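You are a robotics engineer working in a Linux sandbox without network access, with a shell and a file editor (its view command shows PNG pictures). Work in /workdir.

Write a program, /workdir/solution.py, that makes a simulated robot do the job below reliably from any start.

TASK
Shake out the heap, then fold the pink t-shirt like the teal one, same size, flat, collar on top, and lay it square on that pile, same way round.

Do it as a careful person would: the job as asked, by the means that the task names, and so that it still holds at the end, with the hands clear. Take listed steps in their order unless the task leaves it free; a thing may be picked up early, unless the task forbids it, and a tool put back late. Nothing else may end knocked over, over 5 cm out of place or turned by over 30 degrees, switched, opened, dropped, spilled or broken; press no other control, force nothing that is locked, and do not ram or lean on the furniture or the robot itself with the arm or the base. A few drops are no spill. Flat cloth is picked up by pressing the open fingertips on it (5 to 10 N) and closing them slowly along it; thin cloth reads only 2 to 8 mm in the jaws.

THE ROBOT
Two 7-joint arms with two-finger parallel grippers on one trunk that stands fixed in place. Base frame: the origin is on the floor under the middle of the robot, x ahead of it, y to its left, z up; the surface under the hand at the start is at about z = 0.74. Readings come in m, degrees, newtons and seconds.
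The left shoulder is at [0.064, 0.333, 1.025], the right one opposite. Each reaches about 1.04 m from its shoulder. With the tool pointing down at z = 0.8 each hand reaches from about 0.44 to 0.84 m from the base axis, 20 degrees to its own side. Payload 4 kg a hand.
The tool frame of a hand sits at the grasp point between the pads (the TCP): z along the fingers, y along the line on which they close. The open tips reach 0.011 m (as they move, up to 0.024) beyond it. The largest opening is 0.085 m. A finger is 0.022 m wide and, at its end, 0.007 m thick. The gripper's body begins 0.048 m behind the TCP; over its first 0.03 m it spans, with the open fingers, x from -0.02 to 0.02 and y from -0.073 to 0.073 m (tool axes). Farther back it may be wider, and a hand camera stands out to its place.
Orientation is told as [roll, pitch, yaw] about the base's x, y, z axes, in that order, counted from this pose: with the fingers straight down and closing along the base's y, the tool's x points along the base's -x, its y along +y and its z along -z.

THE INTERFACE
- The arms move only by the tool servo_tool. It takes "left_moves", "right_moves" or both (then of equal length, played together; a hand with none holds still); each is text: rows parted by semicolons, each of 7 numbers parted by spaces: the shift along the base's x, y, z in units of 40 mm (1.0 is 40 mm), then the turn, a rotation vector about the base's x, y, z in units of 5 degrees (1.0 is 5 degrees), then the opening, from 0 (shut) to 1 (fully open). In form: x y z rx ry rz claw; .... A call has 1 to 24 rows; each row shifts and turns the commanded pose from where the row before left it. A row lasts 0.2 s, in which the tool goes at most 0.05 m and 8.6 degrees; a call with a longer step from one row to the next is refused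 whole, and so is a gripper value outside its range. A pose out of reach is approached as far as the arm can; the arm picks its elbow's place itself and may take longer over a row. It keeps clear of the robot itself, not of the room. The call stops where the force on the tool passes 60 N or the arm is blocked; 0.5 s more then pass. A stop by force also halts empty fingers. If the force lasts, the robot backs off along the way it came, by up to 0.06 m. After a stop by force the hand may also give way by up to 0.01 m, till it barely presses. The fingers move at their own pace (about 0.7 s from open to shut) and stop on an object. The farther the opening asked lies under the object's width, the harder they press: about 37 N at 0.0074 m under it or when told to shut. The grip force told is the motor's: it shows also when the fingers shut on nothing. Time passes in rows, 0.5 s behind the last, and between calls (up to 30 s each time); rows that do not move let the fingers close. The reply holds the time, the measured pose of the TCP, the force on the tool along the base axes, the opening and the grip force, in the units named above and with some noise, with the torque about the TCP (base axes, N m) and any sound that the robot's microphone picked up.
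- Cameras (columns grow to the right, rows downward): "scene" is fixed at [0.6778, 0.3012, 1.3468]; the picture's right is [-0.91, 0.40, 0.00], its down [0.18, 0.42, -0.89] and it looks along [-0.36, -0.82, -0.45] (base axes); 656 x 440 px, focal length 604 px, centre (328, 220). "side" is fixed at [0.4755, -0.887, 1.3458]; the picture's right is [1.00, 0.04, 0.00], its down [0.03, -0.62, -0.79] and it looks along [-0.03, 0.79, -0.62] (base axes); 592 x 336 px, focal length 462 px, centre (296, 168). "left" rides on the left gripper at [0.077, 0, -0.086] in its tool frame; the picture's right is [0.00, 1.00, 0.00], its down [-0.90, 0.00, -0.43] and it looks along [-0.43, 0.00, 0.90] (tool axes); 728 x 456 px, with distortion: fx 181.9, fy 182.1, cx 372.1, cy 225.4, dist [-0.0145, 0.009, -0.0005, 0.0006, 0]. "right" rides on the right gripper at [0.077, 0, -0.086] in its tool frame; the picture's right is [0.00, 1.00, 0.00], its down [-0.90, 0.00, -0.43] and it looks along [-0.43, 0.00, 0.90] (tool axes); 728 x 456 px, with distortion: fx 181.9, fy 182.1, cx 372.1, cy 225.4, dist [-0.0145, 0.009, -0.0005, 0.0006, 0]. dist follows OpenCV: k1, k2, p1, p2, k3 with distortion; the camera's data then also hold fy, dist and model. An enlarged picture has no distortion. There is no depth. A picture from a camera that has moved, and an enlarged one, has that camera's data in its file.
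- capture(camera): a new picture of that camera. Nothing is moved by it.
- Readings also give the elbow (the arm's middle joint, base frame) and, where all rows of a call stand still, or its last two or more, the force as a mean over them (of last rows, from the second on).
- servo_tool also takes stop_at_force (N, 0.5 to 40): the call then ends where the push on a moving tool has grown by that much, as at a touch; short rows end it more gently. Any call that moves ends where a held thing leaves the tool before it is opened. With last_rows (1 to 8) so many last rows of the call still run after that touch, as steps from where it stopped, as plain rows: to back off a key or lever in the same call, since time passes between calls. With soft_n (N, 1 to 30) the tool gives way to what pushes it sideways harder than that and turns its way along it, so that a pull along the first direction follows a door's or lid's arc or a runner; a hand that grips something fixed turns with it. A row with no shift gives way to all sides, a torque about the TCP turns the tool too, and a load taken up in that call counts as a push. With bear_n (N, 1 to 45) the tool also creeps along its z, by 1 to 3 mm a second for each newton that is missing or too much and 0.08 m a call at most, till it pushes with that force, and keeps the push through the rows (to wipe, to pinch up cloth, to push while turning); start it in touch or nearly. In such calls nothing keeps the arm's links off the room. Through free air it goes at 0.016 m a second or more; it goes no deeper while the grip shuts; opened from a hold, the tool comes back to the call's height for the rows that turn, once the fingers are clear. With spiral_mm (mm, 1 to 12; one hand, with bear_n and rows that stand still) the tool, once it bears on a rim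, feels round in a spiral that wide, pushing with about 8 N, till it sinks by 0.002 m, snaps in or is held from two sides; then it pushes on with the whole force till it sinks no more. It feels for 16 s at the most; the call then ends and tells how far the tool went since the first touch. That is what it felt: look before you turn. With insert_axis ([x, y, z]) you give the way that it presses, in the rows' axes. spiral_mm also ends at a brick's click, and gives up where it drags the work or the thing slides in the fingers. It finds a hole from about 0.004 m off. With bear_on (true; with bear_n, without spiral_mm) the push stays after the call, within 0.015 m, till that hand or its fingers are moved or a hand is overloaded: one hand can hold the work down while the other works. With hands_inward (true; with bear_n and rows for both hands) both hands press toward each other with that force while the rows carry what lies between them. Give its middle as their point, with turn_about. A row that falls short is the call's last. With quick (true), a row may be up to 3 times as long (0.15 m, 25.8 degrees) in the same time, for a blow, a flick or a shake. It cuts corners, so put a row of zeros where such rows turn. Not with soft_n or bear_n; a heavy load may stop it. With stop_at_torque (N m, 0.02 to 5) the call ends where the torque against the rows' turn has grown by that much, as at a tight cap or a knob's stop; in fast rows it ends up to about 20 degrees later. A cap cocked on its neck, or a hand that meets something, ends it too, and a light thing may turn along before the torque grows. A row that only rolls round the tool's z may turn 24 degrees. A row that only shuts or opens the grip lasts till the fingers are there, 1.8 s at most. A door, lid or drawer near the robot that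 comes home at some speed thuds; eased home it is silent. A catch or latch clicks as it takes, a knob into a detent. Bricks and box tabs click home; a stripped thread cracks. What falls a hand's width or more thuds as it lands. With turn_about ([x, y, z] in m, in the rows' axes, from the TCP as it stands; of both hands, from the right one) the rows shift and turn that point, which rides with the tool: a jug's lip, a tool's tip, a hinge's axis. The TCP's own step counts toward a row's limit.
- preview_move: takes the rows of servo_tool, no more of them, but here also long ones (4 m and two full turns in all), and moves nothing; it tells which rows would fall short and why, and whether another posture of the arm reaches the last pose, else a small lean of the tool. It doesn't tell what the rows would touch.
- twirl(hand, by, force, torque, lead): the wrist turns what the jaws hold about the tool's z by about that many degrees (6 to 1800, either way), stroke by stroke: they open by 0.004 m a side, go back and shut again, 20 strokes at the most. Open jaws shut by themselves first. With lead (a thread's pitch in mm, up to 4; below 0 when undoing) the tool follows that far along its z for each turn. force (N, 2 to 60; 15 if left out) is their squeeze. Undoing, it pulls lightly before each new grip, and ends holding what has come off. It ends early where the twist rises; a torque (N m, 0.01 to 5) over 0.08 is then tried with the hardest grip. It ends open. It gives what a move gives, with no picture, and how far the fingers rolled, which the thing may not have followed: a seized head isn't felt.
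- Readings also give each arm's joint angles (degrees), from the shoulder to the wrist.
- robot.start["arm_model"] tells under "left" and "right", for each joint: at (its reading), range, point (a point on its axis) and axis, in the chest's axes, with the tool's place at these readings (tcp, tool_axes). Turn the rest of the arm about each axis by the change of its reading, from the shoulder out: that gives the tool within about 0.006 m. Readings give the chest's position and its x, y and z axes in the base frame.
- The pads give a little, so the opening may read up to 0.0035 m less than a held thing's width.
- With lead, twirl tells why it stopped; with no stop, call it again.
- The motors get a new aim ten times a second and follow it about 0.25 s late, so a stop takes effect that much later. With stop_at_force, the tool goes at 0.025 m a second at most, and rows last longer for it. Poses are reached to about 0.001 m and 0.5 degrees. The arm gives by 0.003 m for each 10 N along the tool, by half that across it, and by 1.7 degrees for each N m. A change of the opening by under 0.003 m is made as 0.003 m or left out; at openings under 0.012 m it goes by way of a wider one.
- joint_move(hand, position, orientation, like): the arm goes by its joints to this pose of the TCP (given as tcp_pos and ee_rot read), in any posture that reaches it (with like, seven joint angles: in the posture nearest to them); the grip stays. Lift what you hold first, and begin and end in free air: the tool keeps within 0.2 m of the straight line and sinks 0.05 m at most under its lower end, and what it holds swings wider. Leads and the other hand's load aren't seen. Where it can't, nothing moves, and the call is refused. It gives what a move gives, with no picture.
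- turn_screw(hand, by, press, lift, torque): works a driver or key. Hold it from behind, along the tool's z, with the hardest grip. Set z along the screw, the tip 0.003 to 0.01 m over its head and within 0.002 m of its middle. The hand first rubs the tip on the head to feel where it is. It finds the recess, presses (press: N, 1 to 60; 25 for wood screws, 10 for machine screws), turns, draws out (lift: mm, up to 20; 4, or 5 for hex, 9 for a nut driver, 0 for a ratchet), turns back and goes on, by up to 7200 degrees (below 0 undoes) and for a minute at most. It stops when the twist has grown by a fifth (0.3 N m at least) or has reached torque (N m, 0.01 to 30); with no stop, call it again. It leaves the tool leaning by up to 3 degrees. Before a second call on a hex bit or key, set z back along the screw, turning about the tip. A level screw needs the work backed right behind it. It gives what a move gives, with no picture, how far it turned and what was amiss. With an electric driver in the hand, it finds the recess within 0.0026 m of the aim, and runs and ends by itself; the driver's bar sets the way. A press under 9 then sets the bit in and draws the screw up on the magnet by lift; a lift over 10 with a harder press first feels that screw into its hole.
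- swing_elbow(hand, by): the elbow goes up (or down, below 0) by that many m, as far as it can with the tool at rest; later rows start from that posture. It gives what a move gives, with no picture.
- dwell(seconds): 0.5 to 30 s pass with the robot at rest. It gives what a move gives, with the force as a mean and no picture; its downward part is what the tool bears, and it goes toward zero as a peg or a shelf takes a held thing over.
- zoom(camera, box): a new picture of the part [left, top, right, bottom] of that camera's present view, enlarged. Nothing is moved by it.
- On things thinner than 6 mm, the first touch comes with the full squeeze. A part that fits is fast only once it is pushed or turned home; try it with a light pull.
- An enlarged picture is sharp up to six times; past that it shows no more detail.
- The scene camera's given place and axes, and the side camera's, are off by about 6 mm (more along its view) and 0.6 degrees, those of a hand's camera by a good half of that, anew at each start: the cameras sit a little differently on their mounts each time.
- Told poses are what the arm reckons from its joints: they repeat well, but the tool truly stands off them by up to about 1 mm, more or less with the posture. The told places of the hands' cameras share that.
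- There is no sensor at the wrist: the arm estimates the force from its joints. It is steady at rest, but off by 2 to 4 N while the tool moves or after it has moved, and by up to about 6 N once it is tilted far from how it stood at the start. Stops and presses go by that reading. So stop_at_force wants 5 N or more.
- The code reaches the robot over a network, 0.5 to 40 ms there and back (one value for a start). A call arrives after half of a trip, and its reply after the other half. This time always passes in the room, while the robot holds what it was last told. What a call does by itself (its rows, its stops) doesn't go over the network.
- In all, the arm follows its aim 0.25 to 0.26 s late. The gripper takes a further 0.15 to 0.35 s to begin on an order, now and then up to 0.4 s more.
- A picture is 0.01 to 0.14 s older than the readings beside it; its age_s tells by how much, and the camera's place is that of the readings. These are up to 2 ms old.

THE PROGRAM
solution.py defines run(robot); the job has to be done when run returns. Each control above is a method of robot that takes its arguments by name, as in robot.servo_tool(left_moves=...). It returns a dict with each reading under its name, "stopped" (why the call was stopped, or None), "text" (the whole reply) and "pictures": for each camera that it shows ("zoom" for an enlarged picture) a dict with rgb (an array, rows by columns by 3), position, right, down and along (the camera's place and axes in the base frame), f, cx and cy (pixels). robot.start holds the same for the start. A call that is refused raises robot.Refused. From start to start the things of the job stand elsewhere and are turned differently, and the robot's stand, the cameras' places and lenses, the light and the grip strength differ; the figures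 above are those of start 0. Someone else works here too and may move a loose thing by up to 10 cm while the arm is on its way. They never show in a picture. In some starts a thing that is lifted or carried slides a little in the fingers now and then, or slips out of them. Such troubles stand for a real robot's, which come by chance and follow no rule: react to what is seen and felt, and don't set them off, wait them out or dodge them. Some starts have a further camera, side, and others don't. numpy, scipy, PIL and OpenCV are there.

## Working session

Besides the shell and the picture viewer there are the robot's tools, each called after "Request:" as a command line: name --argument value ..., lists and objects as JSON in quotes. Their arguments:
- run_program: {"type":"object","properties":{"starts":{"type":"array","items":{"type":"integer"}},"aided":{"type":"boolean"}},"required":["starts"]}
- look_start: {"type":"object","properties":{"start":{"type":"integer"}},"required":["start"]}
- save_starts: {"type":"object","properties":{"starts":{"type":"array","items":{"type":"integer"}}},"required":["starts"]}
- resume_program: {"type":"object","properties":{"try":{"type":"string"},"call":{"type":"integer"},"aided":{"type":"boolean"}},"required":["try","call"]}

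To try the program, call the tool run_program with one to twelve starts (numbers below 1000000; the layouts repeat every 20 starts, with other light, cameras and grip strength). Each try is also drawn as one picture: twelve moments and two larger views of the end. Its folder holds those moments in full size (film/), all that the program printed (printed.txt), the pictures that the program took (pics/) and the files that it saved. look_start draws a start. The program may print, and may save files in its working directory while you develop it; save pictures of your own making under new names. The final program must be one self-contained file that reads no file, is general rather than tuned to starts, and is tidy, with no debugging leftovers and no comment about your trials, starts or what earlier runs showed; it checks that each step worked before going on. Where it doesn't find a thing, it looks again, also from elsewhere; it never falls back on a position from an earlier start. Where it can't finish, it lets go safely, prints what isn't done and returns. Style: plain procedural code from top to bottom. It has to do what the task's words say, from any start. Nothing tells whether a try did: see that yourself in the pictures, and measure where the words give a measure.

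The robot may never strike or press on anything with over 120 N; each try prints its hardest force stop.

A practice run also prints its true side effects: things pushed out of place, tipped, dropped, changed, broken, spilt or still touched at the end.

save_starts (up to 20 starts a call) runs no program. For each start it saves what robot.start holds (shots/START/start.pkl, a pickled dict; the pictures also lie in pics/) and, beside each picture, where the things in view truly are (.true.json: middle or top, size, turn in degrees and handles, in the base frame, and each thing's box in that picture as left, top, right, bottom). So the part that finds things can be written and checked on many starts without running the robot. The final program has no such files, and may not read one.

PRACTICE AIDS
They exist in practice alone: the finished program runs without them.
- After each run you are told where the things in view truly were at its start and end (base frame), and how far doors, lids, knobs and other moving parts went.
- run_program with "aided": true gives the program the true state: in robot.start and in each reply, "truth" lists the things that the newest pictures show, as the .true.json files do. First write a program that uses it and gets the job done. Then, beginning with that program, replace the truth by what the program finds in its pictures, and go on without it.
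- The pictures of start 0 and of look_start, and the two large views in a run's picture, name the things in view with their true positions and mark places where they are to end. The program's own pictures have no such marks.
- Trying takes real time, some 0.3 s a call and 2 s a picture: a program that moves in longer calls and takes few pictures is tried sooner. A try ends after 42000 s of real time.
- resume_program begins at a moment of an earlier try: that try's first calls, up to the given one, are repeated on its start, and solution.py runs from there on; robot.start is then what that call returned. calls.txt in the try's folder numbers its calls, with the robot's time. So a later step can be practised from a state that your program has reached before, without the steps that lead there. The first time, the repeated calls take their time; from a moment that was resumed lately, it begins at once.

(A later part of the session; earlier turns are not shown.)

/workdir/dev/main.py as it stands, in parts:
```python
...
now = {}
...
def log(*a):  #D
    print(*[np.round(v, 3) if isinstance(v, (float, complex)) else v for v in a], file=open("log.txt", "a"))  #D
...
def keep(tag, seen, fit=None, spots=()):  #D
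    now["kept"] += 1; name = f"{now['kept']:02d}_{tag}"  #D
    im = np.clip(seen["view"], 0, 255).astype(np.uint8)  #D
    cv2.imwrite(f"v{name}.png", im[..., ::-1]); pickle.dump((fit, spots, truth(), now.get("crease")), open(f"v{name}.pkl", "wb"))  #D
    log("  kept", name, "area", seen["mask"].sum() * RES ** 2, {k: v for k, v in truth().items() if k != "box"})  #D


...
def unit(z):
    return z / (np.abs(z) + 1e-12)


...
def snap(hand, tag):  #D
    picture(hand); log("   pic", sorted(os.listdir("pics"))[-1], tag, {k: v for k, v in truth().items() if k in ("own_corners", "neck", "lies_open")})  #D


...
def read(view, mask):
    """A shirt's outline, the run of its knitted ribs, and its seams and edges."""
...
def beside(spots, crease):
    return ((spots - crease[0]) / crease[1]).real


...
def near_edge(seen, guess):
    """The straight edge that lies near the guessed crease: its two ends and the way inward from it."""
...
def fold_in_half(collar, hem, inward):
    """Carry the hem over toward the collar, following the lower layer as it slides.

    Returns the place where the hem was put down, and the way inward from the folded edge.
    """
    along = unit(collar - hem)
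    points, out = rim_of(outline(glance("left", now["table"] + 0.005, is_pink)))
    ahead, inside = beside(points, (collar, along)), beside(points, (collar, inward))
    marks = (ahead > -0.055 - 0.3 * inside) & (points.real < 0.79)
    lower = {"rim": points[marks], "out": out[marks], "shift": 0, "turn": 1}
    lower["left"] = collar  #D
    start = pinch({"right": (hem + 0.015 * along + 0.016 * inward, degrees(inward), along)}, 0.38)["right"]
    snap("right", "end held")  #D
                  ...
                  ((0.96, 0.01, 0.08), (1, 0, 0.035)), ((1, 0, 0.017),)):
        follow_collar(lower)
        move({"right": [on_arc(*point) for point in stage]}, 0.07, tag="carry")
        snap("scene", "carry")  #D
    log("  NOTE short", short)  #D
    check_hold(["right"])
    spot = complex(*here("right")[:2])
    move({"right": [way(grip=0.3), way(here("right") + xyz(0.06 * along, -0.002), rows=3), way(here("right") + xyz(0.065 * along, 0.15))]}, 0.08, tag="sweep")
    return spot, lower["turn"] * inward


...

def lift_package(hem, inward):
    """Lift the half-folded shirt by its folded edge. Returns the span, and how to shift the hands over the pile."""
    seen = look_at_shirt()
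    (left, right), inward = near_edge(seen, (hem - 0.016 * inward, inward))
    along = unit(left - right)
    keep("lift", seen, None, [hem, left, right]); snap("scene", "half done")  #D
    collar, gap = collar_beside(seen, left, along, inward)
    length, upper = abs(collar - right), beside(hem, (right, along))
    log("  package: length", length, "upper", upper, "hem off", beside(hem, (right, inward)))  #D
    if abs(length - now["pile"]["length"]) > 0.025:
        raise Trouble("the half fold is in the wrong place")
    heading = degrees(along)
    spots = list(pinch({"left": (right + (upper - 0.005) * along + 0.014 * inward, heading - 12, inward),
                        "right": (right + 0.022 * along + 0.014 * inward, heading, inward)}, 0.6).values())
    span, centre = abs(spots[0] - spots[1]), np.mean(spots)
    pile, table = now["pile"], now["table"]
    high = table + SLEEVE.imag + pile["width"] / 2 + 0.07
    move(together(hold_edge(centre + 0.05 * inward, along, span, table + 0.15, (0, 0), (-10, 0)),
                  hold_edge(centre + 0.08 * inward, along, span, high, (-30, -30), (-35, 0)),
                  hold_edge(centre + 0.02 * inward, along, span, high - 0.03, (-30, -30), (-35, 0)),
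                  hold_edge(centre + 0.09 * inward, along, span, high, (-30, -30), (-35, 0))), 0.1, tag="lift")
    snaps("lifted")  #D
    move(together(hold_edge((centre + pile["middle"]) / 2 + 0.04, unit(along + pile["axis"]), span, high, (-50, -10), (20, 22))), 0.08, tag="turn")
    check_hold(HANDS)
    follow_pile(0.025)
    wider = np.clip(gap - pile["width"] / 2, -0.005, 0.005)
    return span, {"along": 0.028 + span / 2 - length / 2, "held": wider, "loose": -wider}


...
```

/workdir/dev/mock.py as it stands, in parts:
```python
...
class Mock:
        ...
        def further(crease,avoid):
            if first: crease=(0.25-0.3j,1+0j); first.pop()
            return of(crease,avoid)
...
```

```bash
cd /workdir; cat dev/j2.sh; cat dev/mock.py; cat runs/018_start17/log.txt | cut -c1-250 | tail -50; nproc
```

```text
cd /workdir; date; r=$(ls -d runs/* | tail -1); grep "collar\|NOTE\|Error\|again" $r/log.txt | cut -c1-200; grep "kept" $r/log.txt | tail -1 | cut -c1-420; python3 - $r <<'PY'
import sys,glob; sys.path.insert(0,'/workdir/dev')
import draw,util,cv2,numpy as np
r=sys.argv[1]; big=[]
sc=[cv2.resize(cv2.imread(p[0])[40:330,20:360,::-1],(600,512),interpolation=cv2.INTER_CUBIC) for p in util.pics(r) if 'scene' in p[0]]
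for f in sorted(glob.glob(r+'/v*.png'))[2:]:
    v,fit,spots,tr,cr=draw.kept(f)
    sc.append(cv2.resize(draw.draw(v,fit,spots,'',tr,(0.34,0.852,-1.0,-0.4)),(600,512),interpolation=cv2.INTER_CUBIC))
util.save('/workdir/view/a.png',util.tile(sc,3,600))
PY
"""Offline stand-in: arm kinematics, a crude one-layer cloth and a splat renderer."""
import sys,os,pickle,numpy as np,cv2,importlib.util,time
from scipy.spatial.transform import Rotation as Rot
from scipy.spatial import cKDTree
from scipy.ndimage import map_coordinates, distance_transform_edt
sys.path.insert(0,'/workdir/dev')
import kin,json,glob
import main as M
S=0.022
class Cloth:
    def __init__(s,pile):
        s.pile=pile
        v,u=np.meshgrid(np.arange(0,0.70,S),np.arange(-17,18)*S,indexing='ij'); z=v+1j*u
        s.inside=M.at(M.WHOLE,z+M.SHEET)>-0.012; s.idx=np.cumsum(s.inside).reshape(z.shape)-1
        s.near=distance_transform_edt(~s.inside,return_indices=True)[1]; s.z=z
        s.uv=z[s.inside]; n=len(s.uv); s.sets=[]
        for (a,b),k in (((1,0),1),((0,1),1),((1,1),.15),((1,-1),.15),((2,0),.02),((0,2),.02)):
            I,J=np.nonzero(s.inside); ok=(I+a<z.shape[0])&(J+b<z.shape[1])&(J+b>=0); I,J=I[ok],J[ok]; ok=s.inside[I+a,J+b]; I,J=I[ok],J[ok]
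            for par in (0,1):
                m=((I//a if a else J//b)%2)==par
                s.sets.append((s.idx[I[m],J[m]],s.idx[I[m]+a,J[m]+b],S*np.hypot(a,b),k))
        s.x=np.zeros((n,3)); s.v=np.zeros((n,3)); s.stamp=np.zeros(n); s.t=0; s.held={}
        v,u=np.meshgrid(np.arange(0,0.68,0.0014),np.arange(-.37,.37,0.0014),indexing='ij'); d=v+1j*u; dep=M.at(M.WHOLE,d+M.SHEET); s.d=d[dep>0]; dep=dep[dep>0]
        sh=1+0.035*np.cos(2*np.pi*s.d.imag/0.0127); sh*=1-0.15*np.exp(-((s.d.real-0.015)/0.0015)**2); sh*=1-0.3*(dep<0.002)
        s.shade=[sh*(1-0.2*np.exp(-((0.657-k+8*s.d.imag**2*(k>.05)-s.d.real)/0.002)**2)*(abs(s.d.imag)<0.09)) for k in (0.075,0.022)]
    def floor(s,x):
        l=(x[:,0]+1j*x[:,1]-s.pile[0])/s.pile[1]
        return 0.742+0.039*np.clip(np.minimum(.186-abs(l.real),.143-abs(l.imag))/0.01+0.5,0,1)
    def step(s,dt,pins):
        s.t+=dt; s.v[:,2]-=9.8*dt; s.v*=1-2.5*dt; p=s.x+s.v*dt; w=np.ones(len(p))
        for i,q in pins: p[i]=q; w[i]=0
        fl=s.floor(s.x); lam=np.zeros(len(p)); ft=np.zeros((len(p),2))
        for it in range(3):
            for a,b,L,k in s.sets:
                d=p[b]-p[a]; l=np.sqrt((d*d).sum(1))+1e-9; c=(l-L)/l*k*np.where(l<L,0.3,1)/(w[a]+w[b]+1e-9); d*=c[:,None]
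                p[a]+=d*w[a,None]; p[b]-=d*w[b,None]
            pen=np.maximum(fl-p[:,2],0)*w; p[:,2]+=np.minimum(pen,0.003); lam+=np.minimum(pen,9.8*dt*dt*3)
            want=ft+(s.x-p)[:,:2]; l=np.linalg.norm(want,axis=1)+1e-12; new=want*np.minimum(1,0.7*lam/l)[:,None]; p[:,:2]+=(new-ft)*w[:,None]; ft=new
        s.v=(p-s.x)/dt; s.x=p; s.stamp=np.where(p[:,2]>fl+0.012,s.t,s.stamp)
    def dense(s):
        G=s.x[s.idx[tuple(s.near)]]; ij=[s.d.real/S,s.d.imag/S+17]
        du=np.gradient(G,axis=0),np.gradient(G,axis=1); N=np.cross(*du); N/=np.linalg.norm(N,axis=2,keepdims=True)+1e-9
        f=lambda A:map_coordinates(A,ij,order=1,mode='nearest')
        return np.stack([f(G[...,k]) for k in range(3)],1),np.stack([f(N[...,k]) for k in range(3)],1),f(s.stamp[s.idx[tuple(s.near)]])
def segdist(a,b,c,d):
    t=np.linspace(0,1,12)[:,None]; return np.linalg.norm((a+t*(b-a))[:,None]-(c+t*(d-c)),axis=2).min()
class Mock:
    class Refused(Exception): pass
    def __init__(s,k,mode):
        s.start=pickle.load(open(f'/workdir/shots/{k}/start.pkl','rb')); s.st=dict(s.start)
        for f in glob.glob(f'/workdir/shots/{k}/pics/*.true.json'):
            t=json.load(open(f)); t=t['things'] if isinstance(t,dict) else t
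            for x in t:
                if 'teal' in x['name']: pile=(complex(*x['centre'][:2]),np.exp(1j*np.radians(x['yaw']+90)))
        print('pile',pile); s.c=c=Cloth(pile); rng=np.random.default_rng(k)
        if mode=='heap': z=0.56-0.43j+(c.uv-.34)*np.exp(6j*rng.random())*.3; c.x=np.c_[z.real,z.imag,0.78+0.03*np.sin(c.uv.real*30)*np.cos(c.uv.imag*25)]
        else:
            ax=1j if 'L' in mode else -1j; z=0.44-0.60j+(c.uv-.34)*ax; over=z.real<0.25; z=np.where(over,0.5-z.real+1j*z.imag,z); c.x=np.c_[z.real,z.imag,np.full(len(z),.742)]; c.stamp=-1.*over
        for _ in range(150): c.step(0.005,[])
        s.p={h:np.array(s.start[h+'_tcp_pos']) for h in('left','right')}; s.R={h:Rot.identity() for h in s.p}; s.q={h:np.array(s.start[h+'_joint angles']) for h in s.p}; s.g={h:1 for h in s.p}; s.t=0; s.n=0; s.film=[]; s.F=0; s.awake=0
    def rep(s,stopped=None):
        r={'stopped':stopped,'text':'','time':s.t,'truth':[],'pictures':{}}; F={h:np.zeros(3) for h in s.p}
        if len(s.c.held)==2:
            a,b=[s.c.uv[s.c.held[h][0]] for h in s.p]; d=s.p['left']-s.p['right']; d=s.tip('left')-s.tip('right'); e=max(0,np.linalg.norm(d)-abs(a.mean()-b.mean()))*120; F['right']=d/np.linalg.norm(d)*e; F['left']=-F['right']
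        for h in s.p:
            r.update({h+'_tcp_pos':s.p[h].round(4),h+'_ee_rot':s.R[h].as_euler('xyz',degrees=True).round(2).tolist(),h+'_ft_force':F[h].round(1),h+'_grip_width':.005 if h in s.c.held else s.g[h]*.085,h+'_gripper_force':0,h+'_joint angles':s.q[h].tolist()})
        return r
    def tip(s,h): return s.p[h]+s.R[h].apply([0,0,-0.02])
    def solve(s,h):
        R=s.R[h].as_matrix()@kin.R0; q=s.q[h].astype(float).copy(); rg=np.array(s.st['arm_model'][h]['range'])
        for _ in range(60):
            t,r,P,A=kin.fk(h,q,s.st); e=np.r_[s.p[h]-t,0.3*Rot.from_matrix(R@r.T).as_rotvec()]
            if np.linalg.norm(e)<3e-4: break
            J=np.r_[np.cross(A,t-P).T,0.3*A.T]; dq=np.degrees(J.T@np.linalg.solve(J@J.T+1e-3*np.eye(6),e)); q=np.clip(q+dq*min(1,5/abs(dq).max()),rg[:,0]+2,rg[:,1]-2)
        dq=abs(q-s.q[h]).max(); s.q[h]=q
        if np.linalg.norm(e)>2e-3 or (np.minimum(q-rg[:,0],rg[:,1]-q)<2.5).any(): s.warn(f'IK {h} {np.linalg.norm(e):.3f} {s.p[h].round(2)} {q.round()}')
        if q[1]<3: s.warn(f'UPR {h} {s.p[h].round(2)} {q.round()}')
        return dq
    def warn(s,m):
        if m[:7] not in s.warned: print(f'  t={s.t:.0f}',m); M_log('   WARN',m)
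        s.warned.add(m[:7])
    def links(s,h):
        t,r,P,A=kin.fk(h,s.q[h],s.st); cam=t+r@[.077,0,-.086]
        return [(P[1],P[3],.055),(P[3],P[5],.05),(P[5],t-r[:,2]*.09,.045),(t-r[:,2]*.07-r[:,1]*.04,t-r[:,2]*.07+r[:,1]*.04,.025),(cam,cam,.02),(t-r[:,2]*.05,t,.02)]
    def joint_move(s,hand,position,orientation,like=None):
        s.warned=set(); s.p[hand]=np.array(position); s.R[hand]=Rot.from_euler('xyz',orientation,degrees=True)
        if like: s.q[hand]=np.array(like)
        s.solve(hand); s.t+=2; return s.rep()
    def sim(s,T,old):
        c=s.c
        if not c.held and s.awake<=0: return
        s.awake=0.6 if c.held else s.awake-T; n=int(T/0.004)
        for k in range(n):
            f=(k+1)/n; c.step(0.004,[(i,(1-f)*(old[h][0]+old[h][1].apply(o))+f*(s.p[h]+s.R[h].apply(o))) for h,(i,o) in c.held.items()])
    def servo_tool(s,left_moves=None,right_moves=None,quick=False,stop_at_force=None,**kw):
        s.warned=set(); Ms={h:np.array([[float(v) for v in r.split()] for r in m.split(';')]) for h,m in(('left',left_moves),('right',right_moves)) if m}; c=s.c
        for i in range(len(next(iter(Ms.values())))):
            dq=0; old={h:(s.p[h],s.R[h]) for h in s.p}
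            for h,m in Ms.items():
                assert len(m)<=24 and np.linalg.norm(m[i,:3])*.04<=(.15 if quick else .05) and np.linalg.norm(m[i,3:6])*5<=(25.8 if quick else 8.6) and 0<=m[i,6]<=1
                if m[i,6]==0 and s.g[h]>0:
                    tp=s.tip(h); l=s.R[h].inv().apply(c.x-tp); k=np.nonzero((abs(l[:,0])<0.016)&(abs(l[:,1])<s.g[h]*.0425)&(abs(l[:,2])<0.05))[0]
                    if len(k): c.held[h]=(k,l[k]*[1,.3,.3]+[0,0,-.02]-l[k].mean(0)*[0,0,.3])
                elif m[i,6]>0: c.held.pop(h,None)
                s.p[h]=s.p[h]+m[i,:3]*.04; s.R[h]=Rot.from_rotvec(m[i,3:6]*5,degrees=True)*s.R[h]; s.g[h]=m[i,6]; dq=max(dq,s.solve(h))
                if stop_at_force and stop_at_force<20 and s.p[h][2]-0.024<c.floor(s.p[h][None])[0]-0.001: return s.rep('force')
            L={h:s.links(h) for h in s.p}; gap,ia,ib=min((segdist(a[0],a[1],b[0],b[1])-a[2]-b[2],ia,ib) for ia,a in enumerate(L['left']) for ib,b in enumerate(L['right']))
            if gap<0.035: s.warn(f'GAP {gap:.3f} {ia}{ib} {s.p["left"].round(2)} {s.p["right"].round(2)}')
            for h in Ms:
                for a,b,r in L[h]:
                    for q in (a,b,(a+b)/2):
                        if q[0]+r>0.655 and q[2]+r>1.41: s.warn(f'SHELF {h} {q.round(2)}')
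                        if q[0]>0.19 and r!=.02 and q[2]-r<c.floor(q[None])[0]: s.warn(f'LOW {h} {q.round(3)}')
            T=max(.2,dq/60); s.t+=T; s.sim(T,old)
            if c.held and i%4==3: s.shot()
        s.t+=.5; s.sim(.5,{h:(s.p[h],s.R[h]) for h in s.p})
        if s.awake>0: s.shot()
        return s.rep()
    def shot(s):
        if s.n<int(os.environ.get('FROM',0)): return
        e=np.array([1.15,0.15,1.45]); a=np.array([.5,-.35,.9])-e; a/=np.linalg.norm(a); r=np.cross(a,[0,0,1]); r/=np.linalg.norm(r)
        im=s.render(dict(position=e,along=a,right=r,down=np.cross(a,r),f=200,cx=130,cy=100),(200,260),True); cv2.putText(im,f'{s.t:.0f}',(2,12),0,.4,(0,0,0)); s.film.append(im)
    def render(s,c,shape,arms=False):
        k=min(1,330/c['f']); c=dict(c); c.update({n:c[n]*k for n in('f','fy','cx','cy') if n in c}); H,W=int(shape[0]*k),int(shape[1]*k)
        im=np.full((H,W,3),170,np.uint8); m,ax=s.c.pile; rim=M.dots(list(m+ax*np.array([.145+.143j,.165+.09j,.18+.077j,.162,.18-.077j,.165-.09j,.145-.143j,-.18-.143j,-.18+.143j,.145+.143j])))[0]
        uv=M.project(c,np.c_[rim.real,rim.imag,np.full(len(rim),.763)]); uv=uv[(uv!=-9).all(1)]
        if len(uv)>2: cv2.fillPoly(im,[np.round(np.clip(uv,-3e3,3e3)*16).astype(np.int32)],(50,110,115),shift=4)
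        P,N,st=s.c.dense(); uv=np.round(M.project(c,P)).astype(int); front=((c['position']-P)*N).sum(1)>0
        col=(np.where(front,*s.c.shade)*(0.6+0.4*abs(N[:,2])))[:,None]*np.where((front|(not arms))[:,None],[190,100,105],[120,100,190])
        o=np.argsort(np.round(P[:,2]/0.01)*1e3+st); o=o[((uv[o]>=0)&(uv[o]<[W,H])).all(1)]; im[uv[o,1],uv[o,0]]=col[o]
        if arms:
            for h in s.p:
                for a,b,r in s.links(h): cv2.line(im,*[tuple(int(v) for v in M.project(c,q)) for q in(a,b)],(30,30,30),1)
        return cv2.resize(im,shape[::-1]) if k<1 else im
    def dwell(s,seconds): s.t+=seconds+.5; s.sim(.5,{h:(s.p[h],s.R[h]) for h in s.p}); return s.rep()
    def cam(s,camera):
        c=dict(s.start['pictures'][camera])
        if camera in s.p:
            R=s.R[camera].as_matrix()@kin.R0
            c.update(position=s.p[camera]+R@[.077,0,-.086],right=R@[0,1,0],down=R@[-.9027,0,-.4303],along=R@[-.4303,0,.9027])
        return c
    def out(s,c,name):
        c['rgb']=s.render(c,c['rgb'].shape[:2]); s.n+=1; cv2.imwrite(f'pics/{s.n:03d}_{name}.png',c['rgb'][...,::-1]); r=s.rep(); r['pictures']={name:c}; return r
    def capture(s,camera): return s.out(s.cam(camera),camera)
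    def zoom(s,camera,box):
        c=s.cam(camera); k=min(728/(box[2]-box[0]),456/(box[3]-box[1])); c.pop('fy',None); c['dist']=None
        c.update(f=c['f']*k,cx=(c['cx']-box[0])*k,cy=(c['cy']-box[1])*k,rgb=np.zeros((int((box[3]-box[1])*k),int((box[2]-box[0])*k),3))); return s.out(c,'zoom')
M_log=M.log
if __name__=='__main__':
    k=int(sys.argv[1]); mode=sys.argv[2]; d=f'/tmp/mock/{mode}_start{k}'; os.system(f'rm -rf {d}; mkdir -p {d}/pics'); os.chdir(d)
    r=Mock(k,mode)
    if mode!='heap':
        first=[1]; of=M.open_further
        def further(crease,avoid):
            if first: crease=(0.25-0.3j,1+0j); first.pop()
            return of(crease,avoid)
        M.open_further=further
    LIM=float(os.environ.get('LIM',400))
    def late(x):
        if r.t>LIM: raise TimeoutError('late')
    M.late=late
    if os.environ.get('FORCE'):
        M.edge_to_collar=lambda *a:0.143
        jd=M.judge; cnt=[0]
        def judge(seen):
            f,b=jd(seen); cnt[0]+=1
            return (["it is not square on the pile"] if cnt[0]==1 else ["it is creased"]),b
        M.judge=judge
    if os.environ.get('SLIP'):
        ch=M.check_hold; n=[0]
        def check(hands):
            n[0]+=1
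            if str(n[0]) in os.environ['SLIP'].split(','): r.c.held.pop(hands[0],None); M.now.update(r.rep()); M.log('SLIP')
            ch(hands)
        M.check_hold=check
    calls=[]
    for name in ('servo_tool','joint_move'):
        def wrap(f,name):
            def g(**kw):
                out=f(**kw); calls.append((name,kw,{h:(r.p[h].copy(),r.R[h]) for h in r.p})); return out
            return g
        setattr(r,name,wrap(getattr(r,name),name))
    t=time.time(); M.run(r); pickle.dump(calls,open('calls.pkl','wb')); print('T',r.t,'real',time.time()-t)
    import util; f=r.film[-int(os.environ.get('LAST',48)):]; util.save(f'{d}/film.png',util.tile(f,8))
   pic 161_left.png plan
  kept 01_pile area 0.099 {'name': 'pink t-shirt', 'centre': [0.562, -0.598, 0.745], 'corners': [[0.372, -0.244, 0.745], [0.39, -0.895, 0.752], [0.805, -0.816, 0.747], [0.752, -0.233, 0.742]], 'top_z': 0.763, 'own_corners': [[0.47, -0.237, 0.748], [0
  pile (0.576+0.036j) 2.526 0.366 0.289 {'name': 'folded teal t-shirt', 'centre': [0.578, 0.038, 0.769], 'size': [0.286, 0.372, 0.02], 'yaw': -88.0, 'tilt': 0, 'foot_top_z': [0.76, 0.779]}
   pic 163_left.png glance {'own_corners': [[0.47, -0.237, 0.748], [0.739, -0.232, 0.742], [0.744, -0.77, 0.745], [0.574, -0.792, 0.747]], 'lies_open': 0.74, 'neck': [0.533, -0.905, 0.742]}
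  follow pile 0.966 0j 0.0 [0.578, 0.038, 0.769] -88.0
   pic 164_right.png plan
  kept 02_half area 0.257 {'name': 'pink t-shirt', 'centre': [0.562, -0.598, 0.745], 'corners': [[0.372, -0.244, 0.745], [0.39, -0.895, 0.752], [0.805, -0.816, 0.747], [0.752, -0.233, 0.742]], 'top_z': 0.763, 'own_corners': [[0.47, -0.237, 0.748], [0
  collar 0.81 (0.025+0.143j) -0.716 true 0.139
   pic 169_left.png glance {'own_corners': [[0.47, -0.237, 0.748], [0.739, -0.232, 0.742], [0.744, -0.77, 0.745], [0.574, -0.792, 0.747]], 'lies_open': 0.74, 'neck': [0.533, -0.905, 0.742]}
[over 6r] real 29 sim 232.1 (+5.2)  
     r:[0.4003, -0.2532, 0.7899] F[1.1, 0.2, 0.1] w0.0325 g0.1 q[-3, 33, -21, 124, 25, 27, -36] [1. 0. 0.]
[down 2r] real 40 sim 233.8 (+1.7)  
     r:[0.4006, -0.2543, 0.7668] F[-1.2, 0.4, 14.2] w0.0332 g2.3 q[0, 36, -17, 125, 27, 23, -39] [1. 0. 0.]
[shut 1r] real 40 sim 235.0 (+1.2)  
     r:[0.4016, -0.2546, 0.7677] F[1.5, -1.8, 13.8] w0.0044 g12.0 q[0, 36, -17, 124, 27, 23, -39] [1. 0. 0.]
   pic 173_right.png end held {'own_corners': [[0.465, -0.226, 0.747], [0.74, -0.231, 0.742], [0.739, -0.766, 0.746], [0.571, -0.785, 0.746]], 'lies_open': 0.73, 'neck': [0.527, -0.897, 0.742]}
[carry 12r] real 121 sim 238.0 (+3.0)  
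     r:[0.4432, -0.7401, 0.9107] F[1.7, 2.5, 0.4] w0.0041 g10.4 q[-59, 43, -23, 72, 16, 68, 36] [1. 0. 0.]
   pic 176_scene.png carry {'own_corners': [[0.49, -0.707, 0.901], [0.481, -0.437, 0.742], [0.739, -0.766, 0.746], [0.571, -0.785, 0.746]], 'lies_open': 0.48, 'neck': [0.527, -0.897, 0.742]}
[carry 3r] real 66 sim 239.9 (+1.9)  
     r:[0.4085, -0.8187, 0.7959] F[0.0, 3.5, 0.5] w0.0041 g10.4 q[-65, 55, -21, 69, 20, 59, 42] [1. 0. 0.]
   pic 178_scene.png carry {'own_corners': [[0.461, -0.801, 0.791], [0.482, -0.479, 0.742], [0.739, -0.766, 0.746], [0.569, -0.791, 0.747]], 'lies_open': 0.45, 'neck': [0.53, -0.902, 0.742]}
[carry 1r] real 24 sim 240.7 (+0.8)  
     r:[0.4089, -0.8194, 0.7793] F[-0.3, 1.4, 0.7] w0.0041 g10.4 q[-64, 57, -21, 70, 21, 57, 42] [1. 0. 0.]
   pic 180_scene.png carry {'own_corners': [[0.458, -0.814, 0.782], [0.481, -0.48, 0.742], [0.739, -0.766, 0.746], [0.569, -0.791, 0.747]], 'lies_open': 0.45, 'neck': [0.53, -0.902, 0.742]}
  NOTE short 0.104
[sweep 6r] real 53 sim 242.9 (+2.2)  
     r:[0.4093, -0.8836, 0.9276] F[0.9, 1.5, -0.7] w0.026 g0.0 q[-64, 56, -21, 42, 17, 85, 51] [1. 0. 0.]
[lookout] real 10 sim 245.2 (+2.3)  
     r:[0.418, -0.6199, 1.2399] F[1.8, 1.2, 1.1] w0.026 g0.1 q[-51, 23, -20, 43, 5, 111, 35] [0. 5. 0.]
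[ 1r] real 3 sim 246.9 (+1.7)  
     r:[0.418, -0.62, 1.24] F[1.8, 1.2, 1.2] w0.0852 g0.0 q[-51, 23, -20, 43, 5, 111, 35] [0. 5. 0.]
   pic 184_left.png glance {'own_corners': [[0.466, -0.882, 0.762], [0.454, -0.508, 0.742], [0.734, -0.771, 0.746], [0.565, -0.81, 0.747]], 'lies_open': 0.45, 'neck': [0.536, -0.924, 0.742]}
  follow pile 0.966 0j 0.0 [0.578, 0.038, 0.769] -88.0
   pic 185_right.png plan
  kept 03_lift area 0.152 {'name': 'pink t-shirt', 'centre': [0.53, -0.711, 0.75], 'corners': [[0.351, -0.604, 0.745], [0.39, -0.93, 0.747], [0.799, -0.811, 0.747], [0.662, -0.527, 0.752]], 'top_z': 0.782, 'own_corners': [[0.466, -0.882, 0.762], [0.4
   pic 190_scene.png done {'own_corners': [[0.466, -0.882, 0.762], [0.454, -0.508, 0.742], [0.734, -0.771, 0.746], [0.565, -0.81, 0.747]], 'lies_open': 0.45, 'neck': [0.536, -0.924, 0.742]}
2
```

```bash
cd /workdir; bash dev/j2.sh; ls runs/018_start17 runs/018_start17/pics | head -80
```

```text
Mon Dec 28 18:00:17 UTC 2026
  collar 0.81 (0.025+0.143j) -0.716 true 0.139
  NOTE short 0.104
  kept 03_lift area 0.152 {'name': 'pink t-shirt', 'centre': [0.53, -0.711, 0.75], 'corners': [[0.351, -0.604, 0.745], [0.39, -0.93, 0.747], [0.799, -0.811, 0.747], [0.662, -0.527, 0.752]], 'top_z': 0.782, 'own_corners': [[0.466, -0.882, 0.762], [0.454, -0.508, 0.742], [0.734, -0.771, 0.746], [0.565, -0.81, 0.747]], 'lies_open': 0.45, 'neck': [0.536, -0.924, 0.742]}
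runs/018_start17:
calls.txt
film
film.png
log.txt
pics
printed.txt
solution.py
v01_pile.pkl
v01_pile.png
v02_half.pkl
v02_half.png
v03_lift.pkl
v03_lift.png

runs/018_start17/pics:
159_zoom.json
159_zoom.png
161_left.json
161_left.png
162_zoom.json
162_zoom.png
163_left.json
163_left.png
164_right.json
164_right.png
165_zoom.json
165_zoom.png
166_zoom.json
166_zoom.png
167_zoom.json
167_zoom.png
168_zoom.json
168_zoom.png
169_left.json
169_left.png
173_right.json
173_right.png
176_scene.json
176_scene.png
178_scene.json
178_scene.png
180_scene.json
180_scene.png
184_left.json
184_left.png
185_right.json
185_right.png
186_zoom.json
186_zoom.png
187_zoom.json
187_zoom.png
188_zoom.json
188_zoom.png
189_zoom.json
189_zoom.png
190_scene.json
190_scene.png
```

View /workdir/view/a.png

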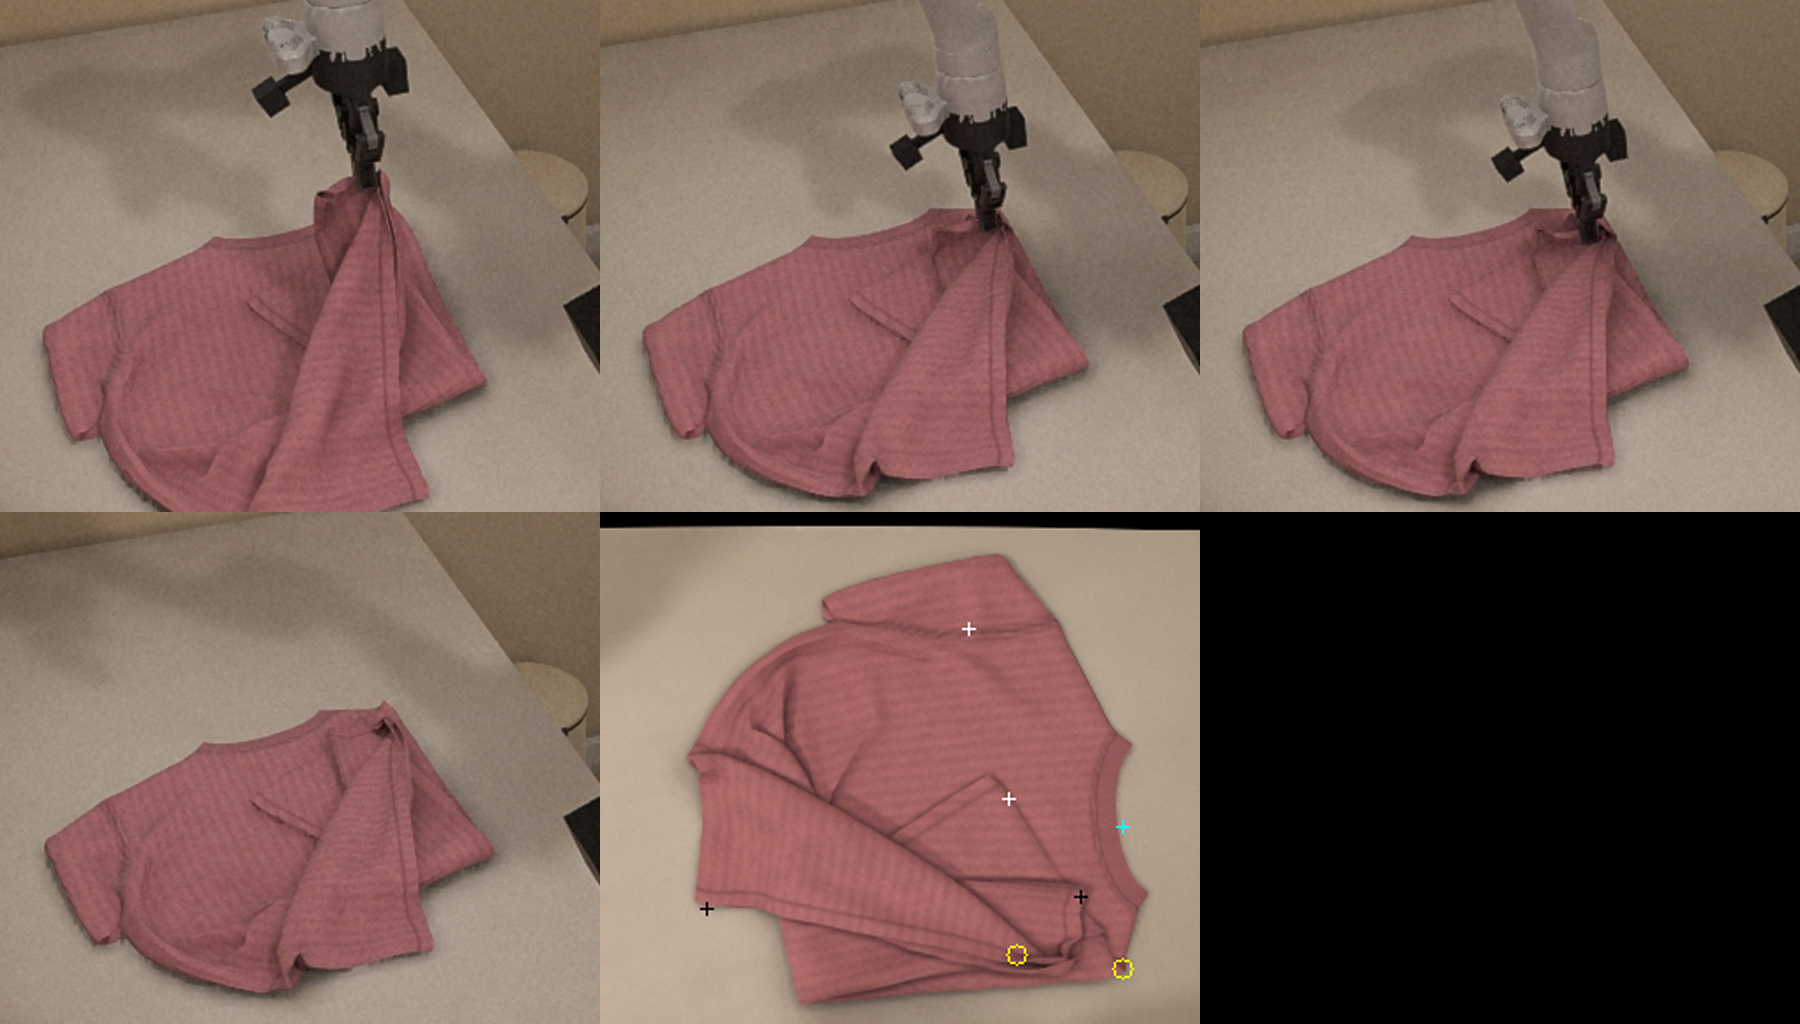

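```bash
cd /workdir; python3 - <<'PY'
import re
s=open('dev/main.py').read()
s=s.replace('''    Returns the place where the hem was put down, and the way inward from the folded edge.
''','''    Returns how far short of the collar's tips the hem was put down, and where the folded edge then lies.
''')
s=s.replace('''    return spot, lower["turn"] * inward
''','''    return short, (spot - 0.016 * inward, lower["turn"] * inward)
''')
s=s.replace('''def lift_package(hem, inward):''','''def lift_package(short, edge):''')
s=s.replace('''    (left, right), inward = near_edge(seen, (hem - 0.016 * inward, inward))
    along = unit(left - right)
    keep("lift", seen, None, [hem, left, right]); snap("scene", "half done")  #D
    collar, gap = collar_beside(seen, left, along, inward)
    length, upper = abs(collar - right), beside(hem, (right, along))
    log("  package: length", length, "upper", upper, "hem off", beside(hem, (right, inward)))  #D
''','''    (left, right), inward = near_edge(seen, edge)
    along = unit(left - right)
    keep("lift", seen, None, [edge[0], left, right]); snap("scene", "half done")  #D
    collar, gap = collar_beside(seen, left, along, inward)
    length = abs(collar - right)
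    log("  package: length", length, "short", short, "spot", beside(edge[0], (collar, along)), "hem off", beside(edge[0], (right, inward)))  #D
''')
s=s.replace('''(right + (upper - 0.005) * along + 0.014 * inward, heading - 12, inward)''','''(collar - (short - 0.012) * along + 0.014 * inward, heading - 12, inward)''')
open('dev/main.py','w').write(s)
m=open('dev/mock.py').read()
m=m.replace('''        def further(crease,avoid):
            if first: crease=(0.25-0.3j,1+0j); first.pop()
            return of(crease,avoid)''','''        def further():
            if first: M.now["crease"]=(0.25-0.3j,1+0j); first.pop()
            return of()''')
m=m.replace('''        M.edge_to_collar=lambda *a:0.143
''','''        cb=M.collar_beside
        def collar_beside(seen,end,along,inward):
            try: return cb(seen,end,along,inward)
            except M.Trouble: return end+0.025*along,0.143
        M.collar_beside=collar_beside
''')
open('dev/mock.py','w').write(m)
PY
(FORCE=1 LIM=170 timeout 560 python3 dev/mock.py 7 flatL > /tmp/m1.txt 2>&1 &) ; FORCE=1 LIM=170 timeout 560 python3 dev/mock.py 17 flatR > /tmp/m2.txt 2>&1; sleep 5; cat /tmp/m1.txt /tmp/m2.txt
```

```text
pile ((0.425-0.076j), np.complex128(0.9975640502598242-0.0697564737441253j))
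Looking again, because the first fold is not straight
  t=153 UPR right [ 0.4  -0.42  1.34] [-74.   2. -47.  54. -15. 108.  80.]
  t=154 UPR right [ 0.36 -0.33  1.33] [-80. -11. -41.  63. -30. 113.  64.]
  t=154 IK right 0.001 [ 0.34 -0.3   1.33] [-75. -15. -39.  65. -31. 115.  51.]
  t=156 UPR right [ 0.27 -0.12  1.27] [-57. -32. -33.  82. -44. 111.  -2.]
  t=158 UPR right [0.28 0.04 1.05] [-74. -43. -72. 102. -62.  95.  -0.]
  t=160 UPR right [ 0.27 -0.2   0.83] [-115.  -48.  -97.  137.  -61.   72.   60.]
On the pile: it is not square on the pile
  t=168 UPR right [ 0.36 -0.44  1.1 ] [-49.  -0. -26.  96.  -1.  82.  21.]
  t=173 UPR right [ 0.28 -0.02  1.13] [-30. -11. -63.  98. -25.  71. -33.]
  t=175 UPR right [ 0.28 -0.13  1.31] [-23. -19. -29.  75. -26. 100. -22.]
  t=176 UPR right [ 0.29 -0.1   1.27] [-24. -19. -35.  80. -26.  94. -25.]
On the pile: it is creased
call last):
  File "/workdir/dev/main.py", line 1252, in run
    pair = open_further()
  File "/workdir/dev/mock.py", line 156, in further
    return of()
  File "/workdir/dev/main.py", line 943, in open_further
    late(7000)  #D
    ~~~~^^^^^^
  File "/workdir/dev/mock.py", line 160, in late
    if r.t>LIM: raise TimeoutError('late')
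                ^^^^^^^^^^^^^^^^^^^^^^^^^^
TimeoutError: late

Not done: it is creased
T 187.35032364304038 real 122.59530663490295
pile ((0.578+0.038j), np.complex128(0.9993908270190958+0.03489949670250097j))
  t=21 UPR left [ 0.48 -0.02  1.19] [ -1.   2. -44.  96.   8.  35.  -9.]
  t=29 UPR right [ 0.54 -0.49  1.5 ] [-33.   2. -15.  45.   0.  75.   0.]
  t=30 UPR right [ 0.41 -0.47  1.53] [-36. -22.  -3.  72. -14.  58.  10.]
  t=33 UPR right [ 0.49 -0.45  1.61] [-37.  -3. -15.  37.  -9.  74.   5.]
  t=41 UPR left [ 0.25 -0.21  1.27] [ 57.   3. -13.  82.  -1.  45.   2.]
  t=142 GAP 0.028 23 [ 0.61 -0.04  1.31] [ 0.43 -0.08  1.32]
  t=143 GAP 0.035 23 [0.62 0.01 1.27] [ 0.43 -0.01  1.28]
On the pile: it is not square on the pile
  t=161 GAP 0.020 23 [0.62 0.02 1.32] [0.42 0.   1.33]
  t=162 GAP 0.020 23 [ 0.63 -0.01  1.29] [ 0.44 -0.04  1.3 ]
  t=163 GAP 0.035 23 [0.64 0.02 1.26] [ 0.44 -0.    1.27]
On the pile: it is creased
call last):
  File "/workdir/dev/main.py", line 1252, in run
    pair = open_further()
  File "/workdir/dev/mock.py", line 156, in further
    return of()
  File "/workdir/dev/main.py", line 943, in open_further
    late(7000)  #D
    ~~~~^^^^^^
  File "/workdir/dev/mock.py", line 160, in late
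    if r.t>LIM: raise TimeoutError('late')
                ^^^^^^^^^^^^^^^^^^^^^^^^^^
TimeoutError: late

Not done: it is creased
T 174.68708476720892 real 122.8473916053772
```

```bash
cd /workdir; grep -v "^     [lr]:" /tmp/mock/flatR_start17/log.txt | cut -c1-200 | tail -90; cp /tmp/mock/flatR_start17/film.png view/a.png; grep -n "span\|def resumed" runs/015_start7/solution.py | tail -20
```

```text
   pic 058_scene.png half done {}
  collar 0.589 (0.015-0.155j) -5.873 true -0.386
  package: length 0.349 short 0.135 spot -0.123 hem off 0.01
[over 6r] real 2 sim 135.3 (+2.3)  
[down 2r] real 0 sim 136.2 (+0.9)  
[shut 1r] real 1 sim 136.9 (+0.7)  
[lift 9r] real 3 sim 139.6 (+2.8)  
   pic 059_scene.png lifted {}
   pic 060_right.png lifted {}
   pic 061_left.png lifted {}
[turn 4r] real 2 sim 141.3 (+1.7)  
   pic 062_left.png glance {}
  follow pile 0.638 0j 0.0 None None
  lay {'along': np.float64(-0.04468115962434516), 'held': np.float64(0.005), 'loose': np.float64(-0.005)}
   WARN GAP 0.028 23 [ 0.61 -0.04  1.31] [ 0.43 -0.08  1.32]
[over pile 7r] real 3 sim 143.5 (+2.1)  
   pic 063_scene.png over pile {}
   pic 064_right.png over pile {}
   pic 065_left.png over pile {}
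   WARN GAP 0.035 23 [0.62 0.01 1.27] [ 0.43 -0.01  1.28]
[flap 8r] real 4 sim 146.0 (+2.5)  
   pic 066_scene.png flap {}
   pic 067_right.png flap {}
   pic 068_left.png flap {}
[panel 9r] real 5 sim 148.3 (+2.3)  
   pic 069_scene.png panel {}
   pic 070_right.png panel {}
   pic 071_left.png panel {}
[let go 6r] real 1 sim 150.0 (+1.7)  
[lookout] real 0 sim 152.0 (+2.0)  
[ 1r] real 0 sim 152.7 (+0.7)  
[lookout] real 0 sim 154.7 (+2.0)  
[ 1r] real 0 sim 155.4 (+0.7)  
   pic 072_left.png glance {}
  follow pile 0.296 (0.003+0j) 0.764 None None
   pic 073_left.png plan
  kept 13_result area 0.085 {}
   pic 078_scene.png result {}
   pic 079_right.png result {}
   pic 080_left.png result {}
  result [-0.04   0.004  0.041 -0.007] out 0.033 -0.074 turn -0.255 collar 0.393 0.02 0.699 creased 0.039 ['it is not square on the pile', 'it is too wide or narrow', 'it is too long or short', 'a par
[over 7r] real 3 sim 157.8 (+2.5)  
[down 2r] real 0 sim 158.7 (+0.9)  
[shut 1r] real 1 sim 159.4 (+0.7)  
   WARN GAP 0.020 23 [0.62 0.02 1.32] [0.42 0.   1.33]
[lift again 9r] real 3 sim 162.1 (+2.7)  
  lay {'along': np.float64(-0.026812394239802216), 'held': np.float64(-0.019), 'loose': np.float64(-0.010962051635450273)}
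   WARN GAP 0.020 23 [ 0.63 -0.01  1.29] [ 0.44 -0.04  1.3 ]
[over pile 2r] real 1 sim 163.1 (+0.9)  
   pic 081_scene.png over pile {}
   pic 082_right.png over pile {}
   pic 083_left.png over pile {}
   WARN GAP 0.035 23 [0.64 0.02 1.26] [ 0.44 -0.    1.27]
[flap 8r] real 4 sim 165.5 (+2.4)  
   pic 084_scene.png flap {}
   pic 085_right.png flap {}
   pic 086_left.png flap {}
[panel 8r] real 3 sim 167.6 (+2.1)  
   pic 087_scene.png panel {}
   pic 088_right.png panel {}
   pic 089_left.png panel {}
[let go 6r] real 1 sim 169.3 (+1.7)  
[lookout] real 0 sim 171.3 (+2.0)  
[ 1r] real 0 sim 172.0 (+0.7)  
[lookout] real 0 sim 174.0 (+2.0)  
[ 1r] real 0 sim 174.7 (+0.7)  
   pic 090_left.png glance {}
  follow pile 0.249 (0.003-0j) -0.764 None None
   pic 091_left.png plan
  kept 14_result area 0.083 {}
   pic 096_scene.png result {}
   pic 097_right.png result {}
   pic 098_left.png result {}
  result [-0.022 -0.009 -0.009  0.013] out 0.004 -0.08 turn 0.255 collar 0.401 0.039 0.511 creased 0.032 ['it is not square on the pile', 'it is too long or short', 'a part sticks out or is missing', 
   pic 099_left.png glance {}
  follow pile 0.249 (0.003-0j) -0.764 None None
   pic 100_left.png glance {}
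Traceback (most recent call last):
  File "/workdir/dev/main.py", line 1252, in run
    pair = open_further()
  File "/workdir/dev/mock.py", line 156, in further
    return of()
  File "/workdir/dev/main.py", line 943, in open_further
    late(7000)  #D
    ~~~~^^^^^^
  File "/workdir/dev/mock.py", line 160, in late
    if r.t>LIM: raise TimeoutError('late')
                ^^^^^^^^^^^^^^^^^^^^^^^^^^
TimeoutError: late

1033:    log("  NOTE sleeve span", span, "turn", np.degrees(turn))  #D
1036:        place = corner + unit(spot - corner) * np.exp(1j * turn * share) * np.sqrt(span ** 2 - height ** 2)
1078:def hold_edge(centre, direction, span, height, leans, tilts):
1080:    return [way(xyz(centre + k * span / 2 * direction, height), degrees(direction), tilt, lean)
1090:    """Lift the half-folded shirt by its folded edge. Returns the span, and how far its middle lies behind the hands'."""
1103:    span, centre = abs(spots[0] - spots[1]) + 0.003, np.mean(spots)
1106:    move(together(hold_edge(centre + 0.05 * inward, along, span, table + 0.15, (0, 0), (-10, 0)),
1107:                  hold_edge(centre + 0.08 * inward, along, span, high, (-30, -30), (-35, 0)),
1108:                  hold_edge(centre + 0.02 * inward, along, span, high - 0.03, (-30, -30), (-35, 0)),
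1109:                  hold_edge(centre + 0.09 * inward, along, span, high, (-30, -30), (-35, 0))), 0.1, tag="lift")
1111:    move(together(hold_edge((centre + pile["middle"]) / 2 + 0.04, unit(along + pile["axis"]), span, high, (-50, -10), (20, 22))), 0.08, tag="turn")
1114:    return span, 0.031 + span / 2 - length / 2
1117:def lay_on_pile(span, trim):
1128:        return hold_edge(middle + across * out, axis, span, top + height, leans, tilts)
1187:    span, centre = abs(spots[0] - spots[1]) + 0.003, np.mean(spots)
1188:    move(together(hold_edge(centre + 0.2 * inward, axis, span, now["top"] + 0.27, (-30, 15), (30, 0)),
1189:                  hold_edge(centre + 0.1 * inward, axis, span, now["top"] + 0.53, *high_pose())), 0.08, tag="lift again")
1191:    return span
1196:    span, along = lift_package(*fold_in_half(left, right, inward))
1199:    grips = lay_on_pile(span, trim)
```

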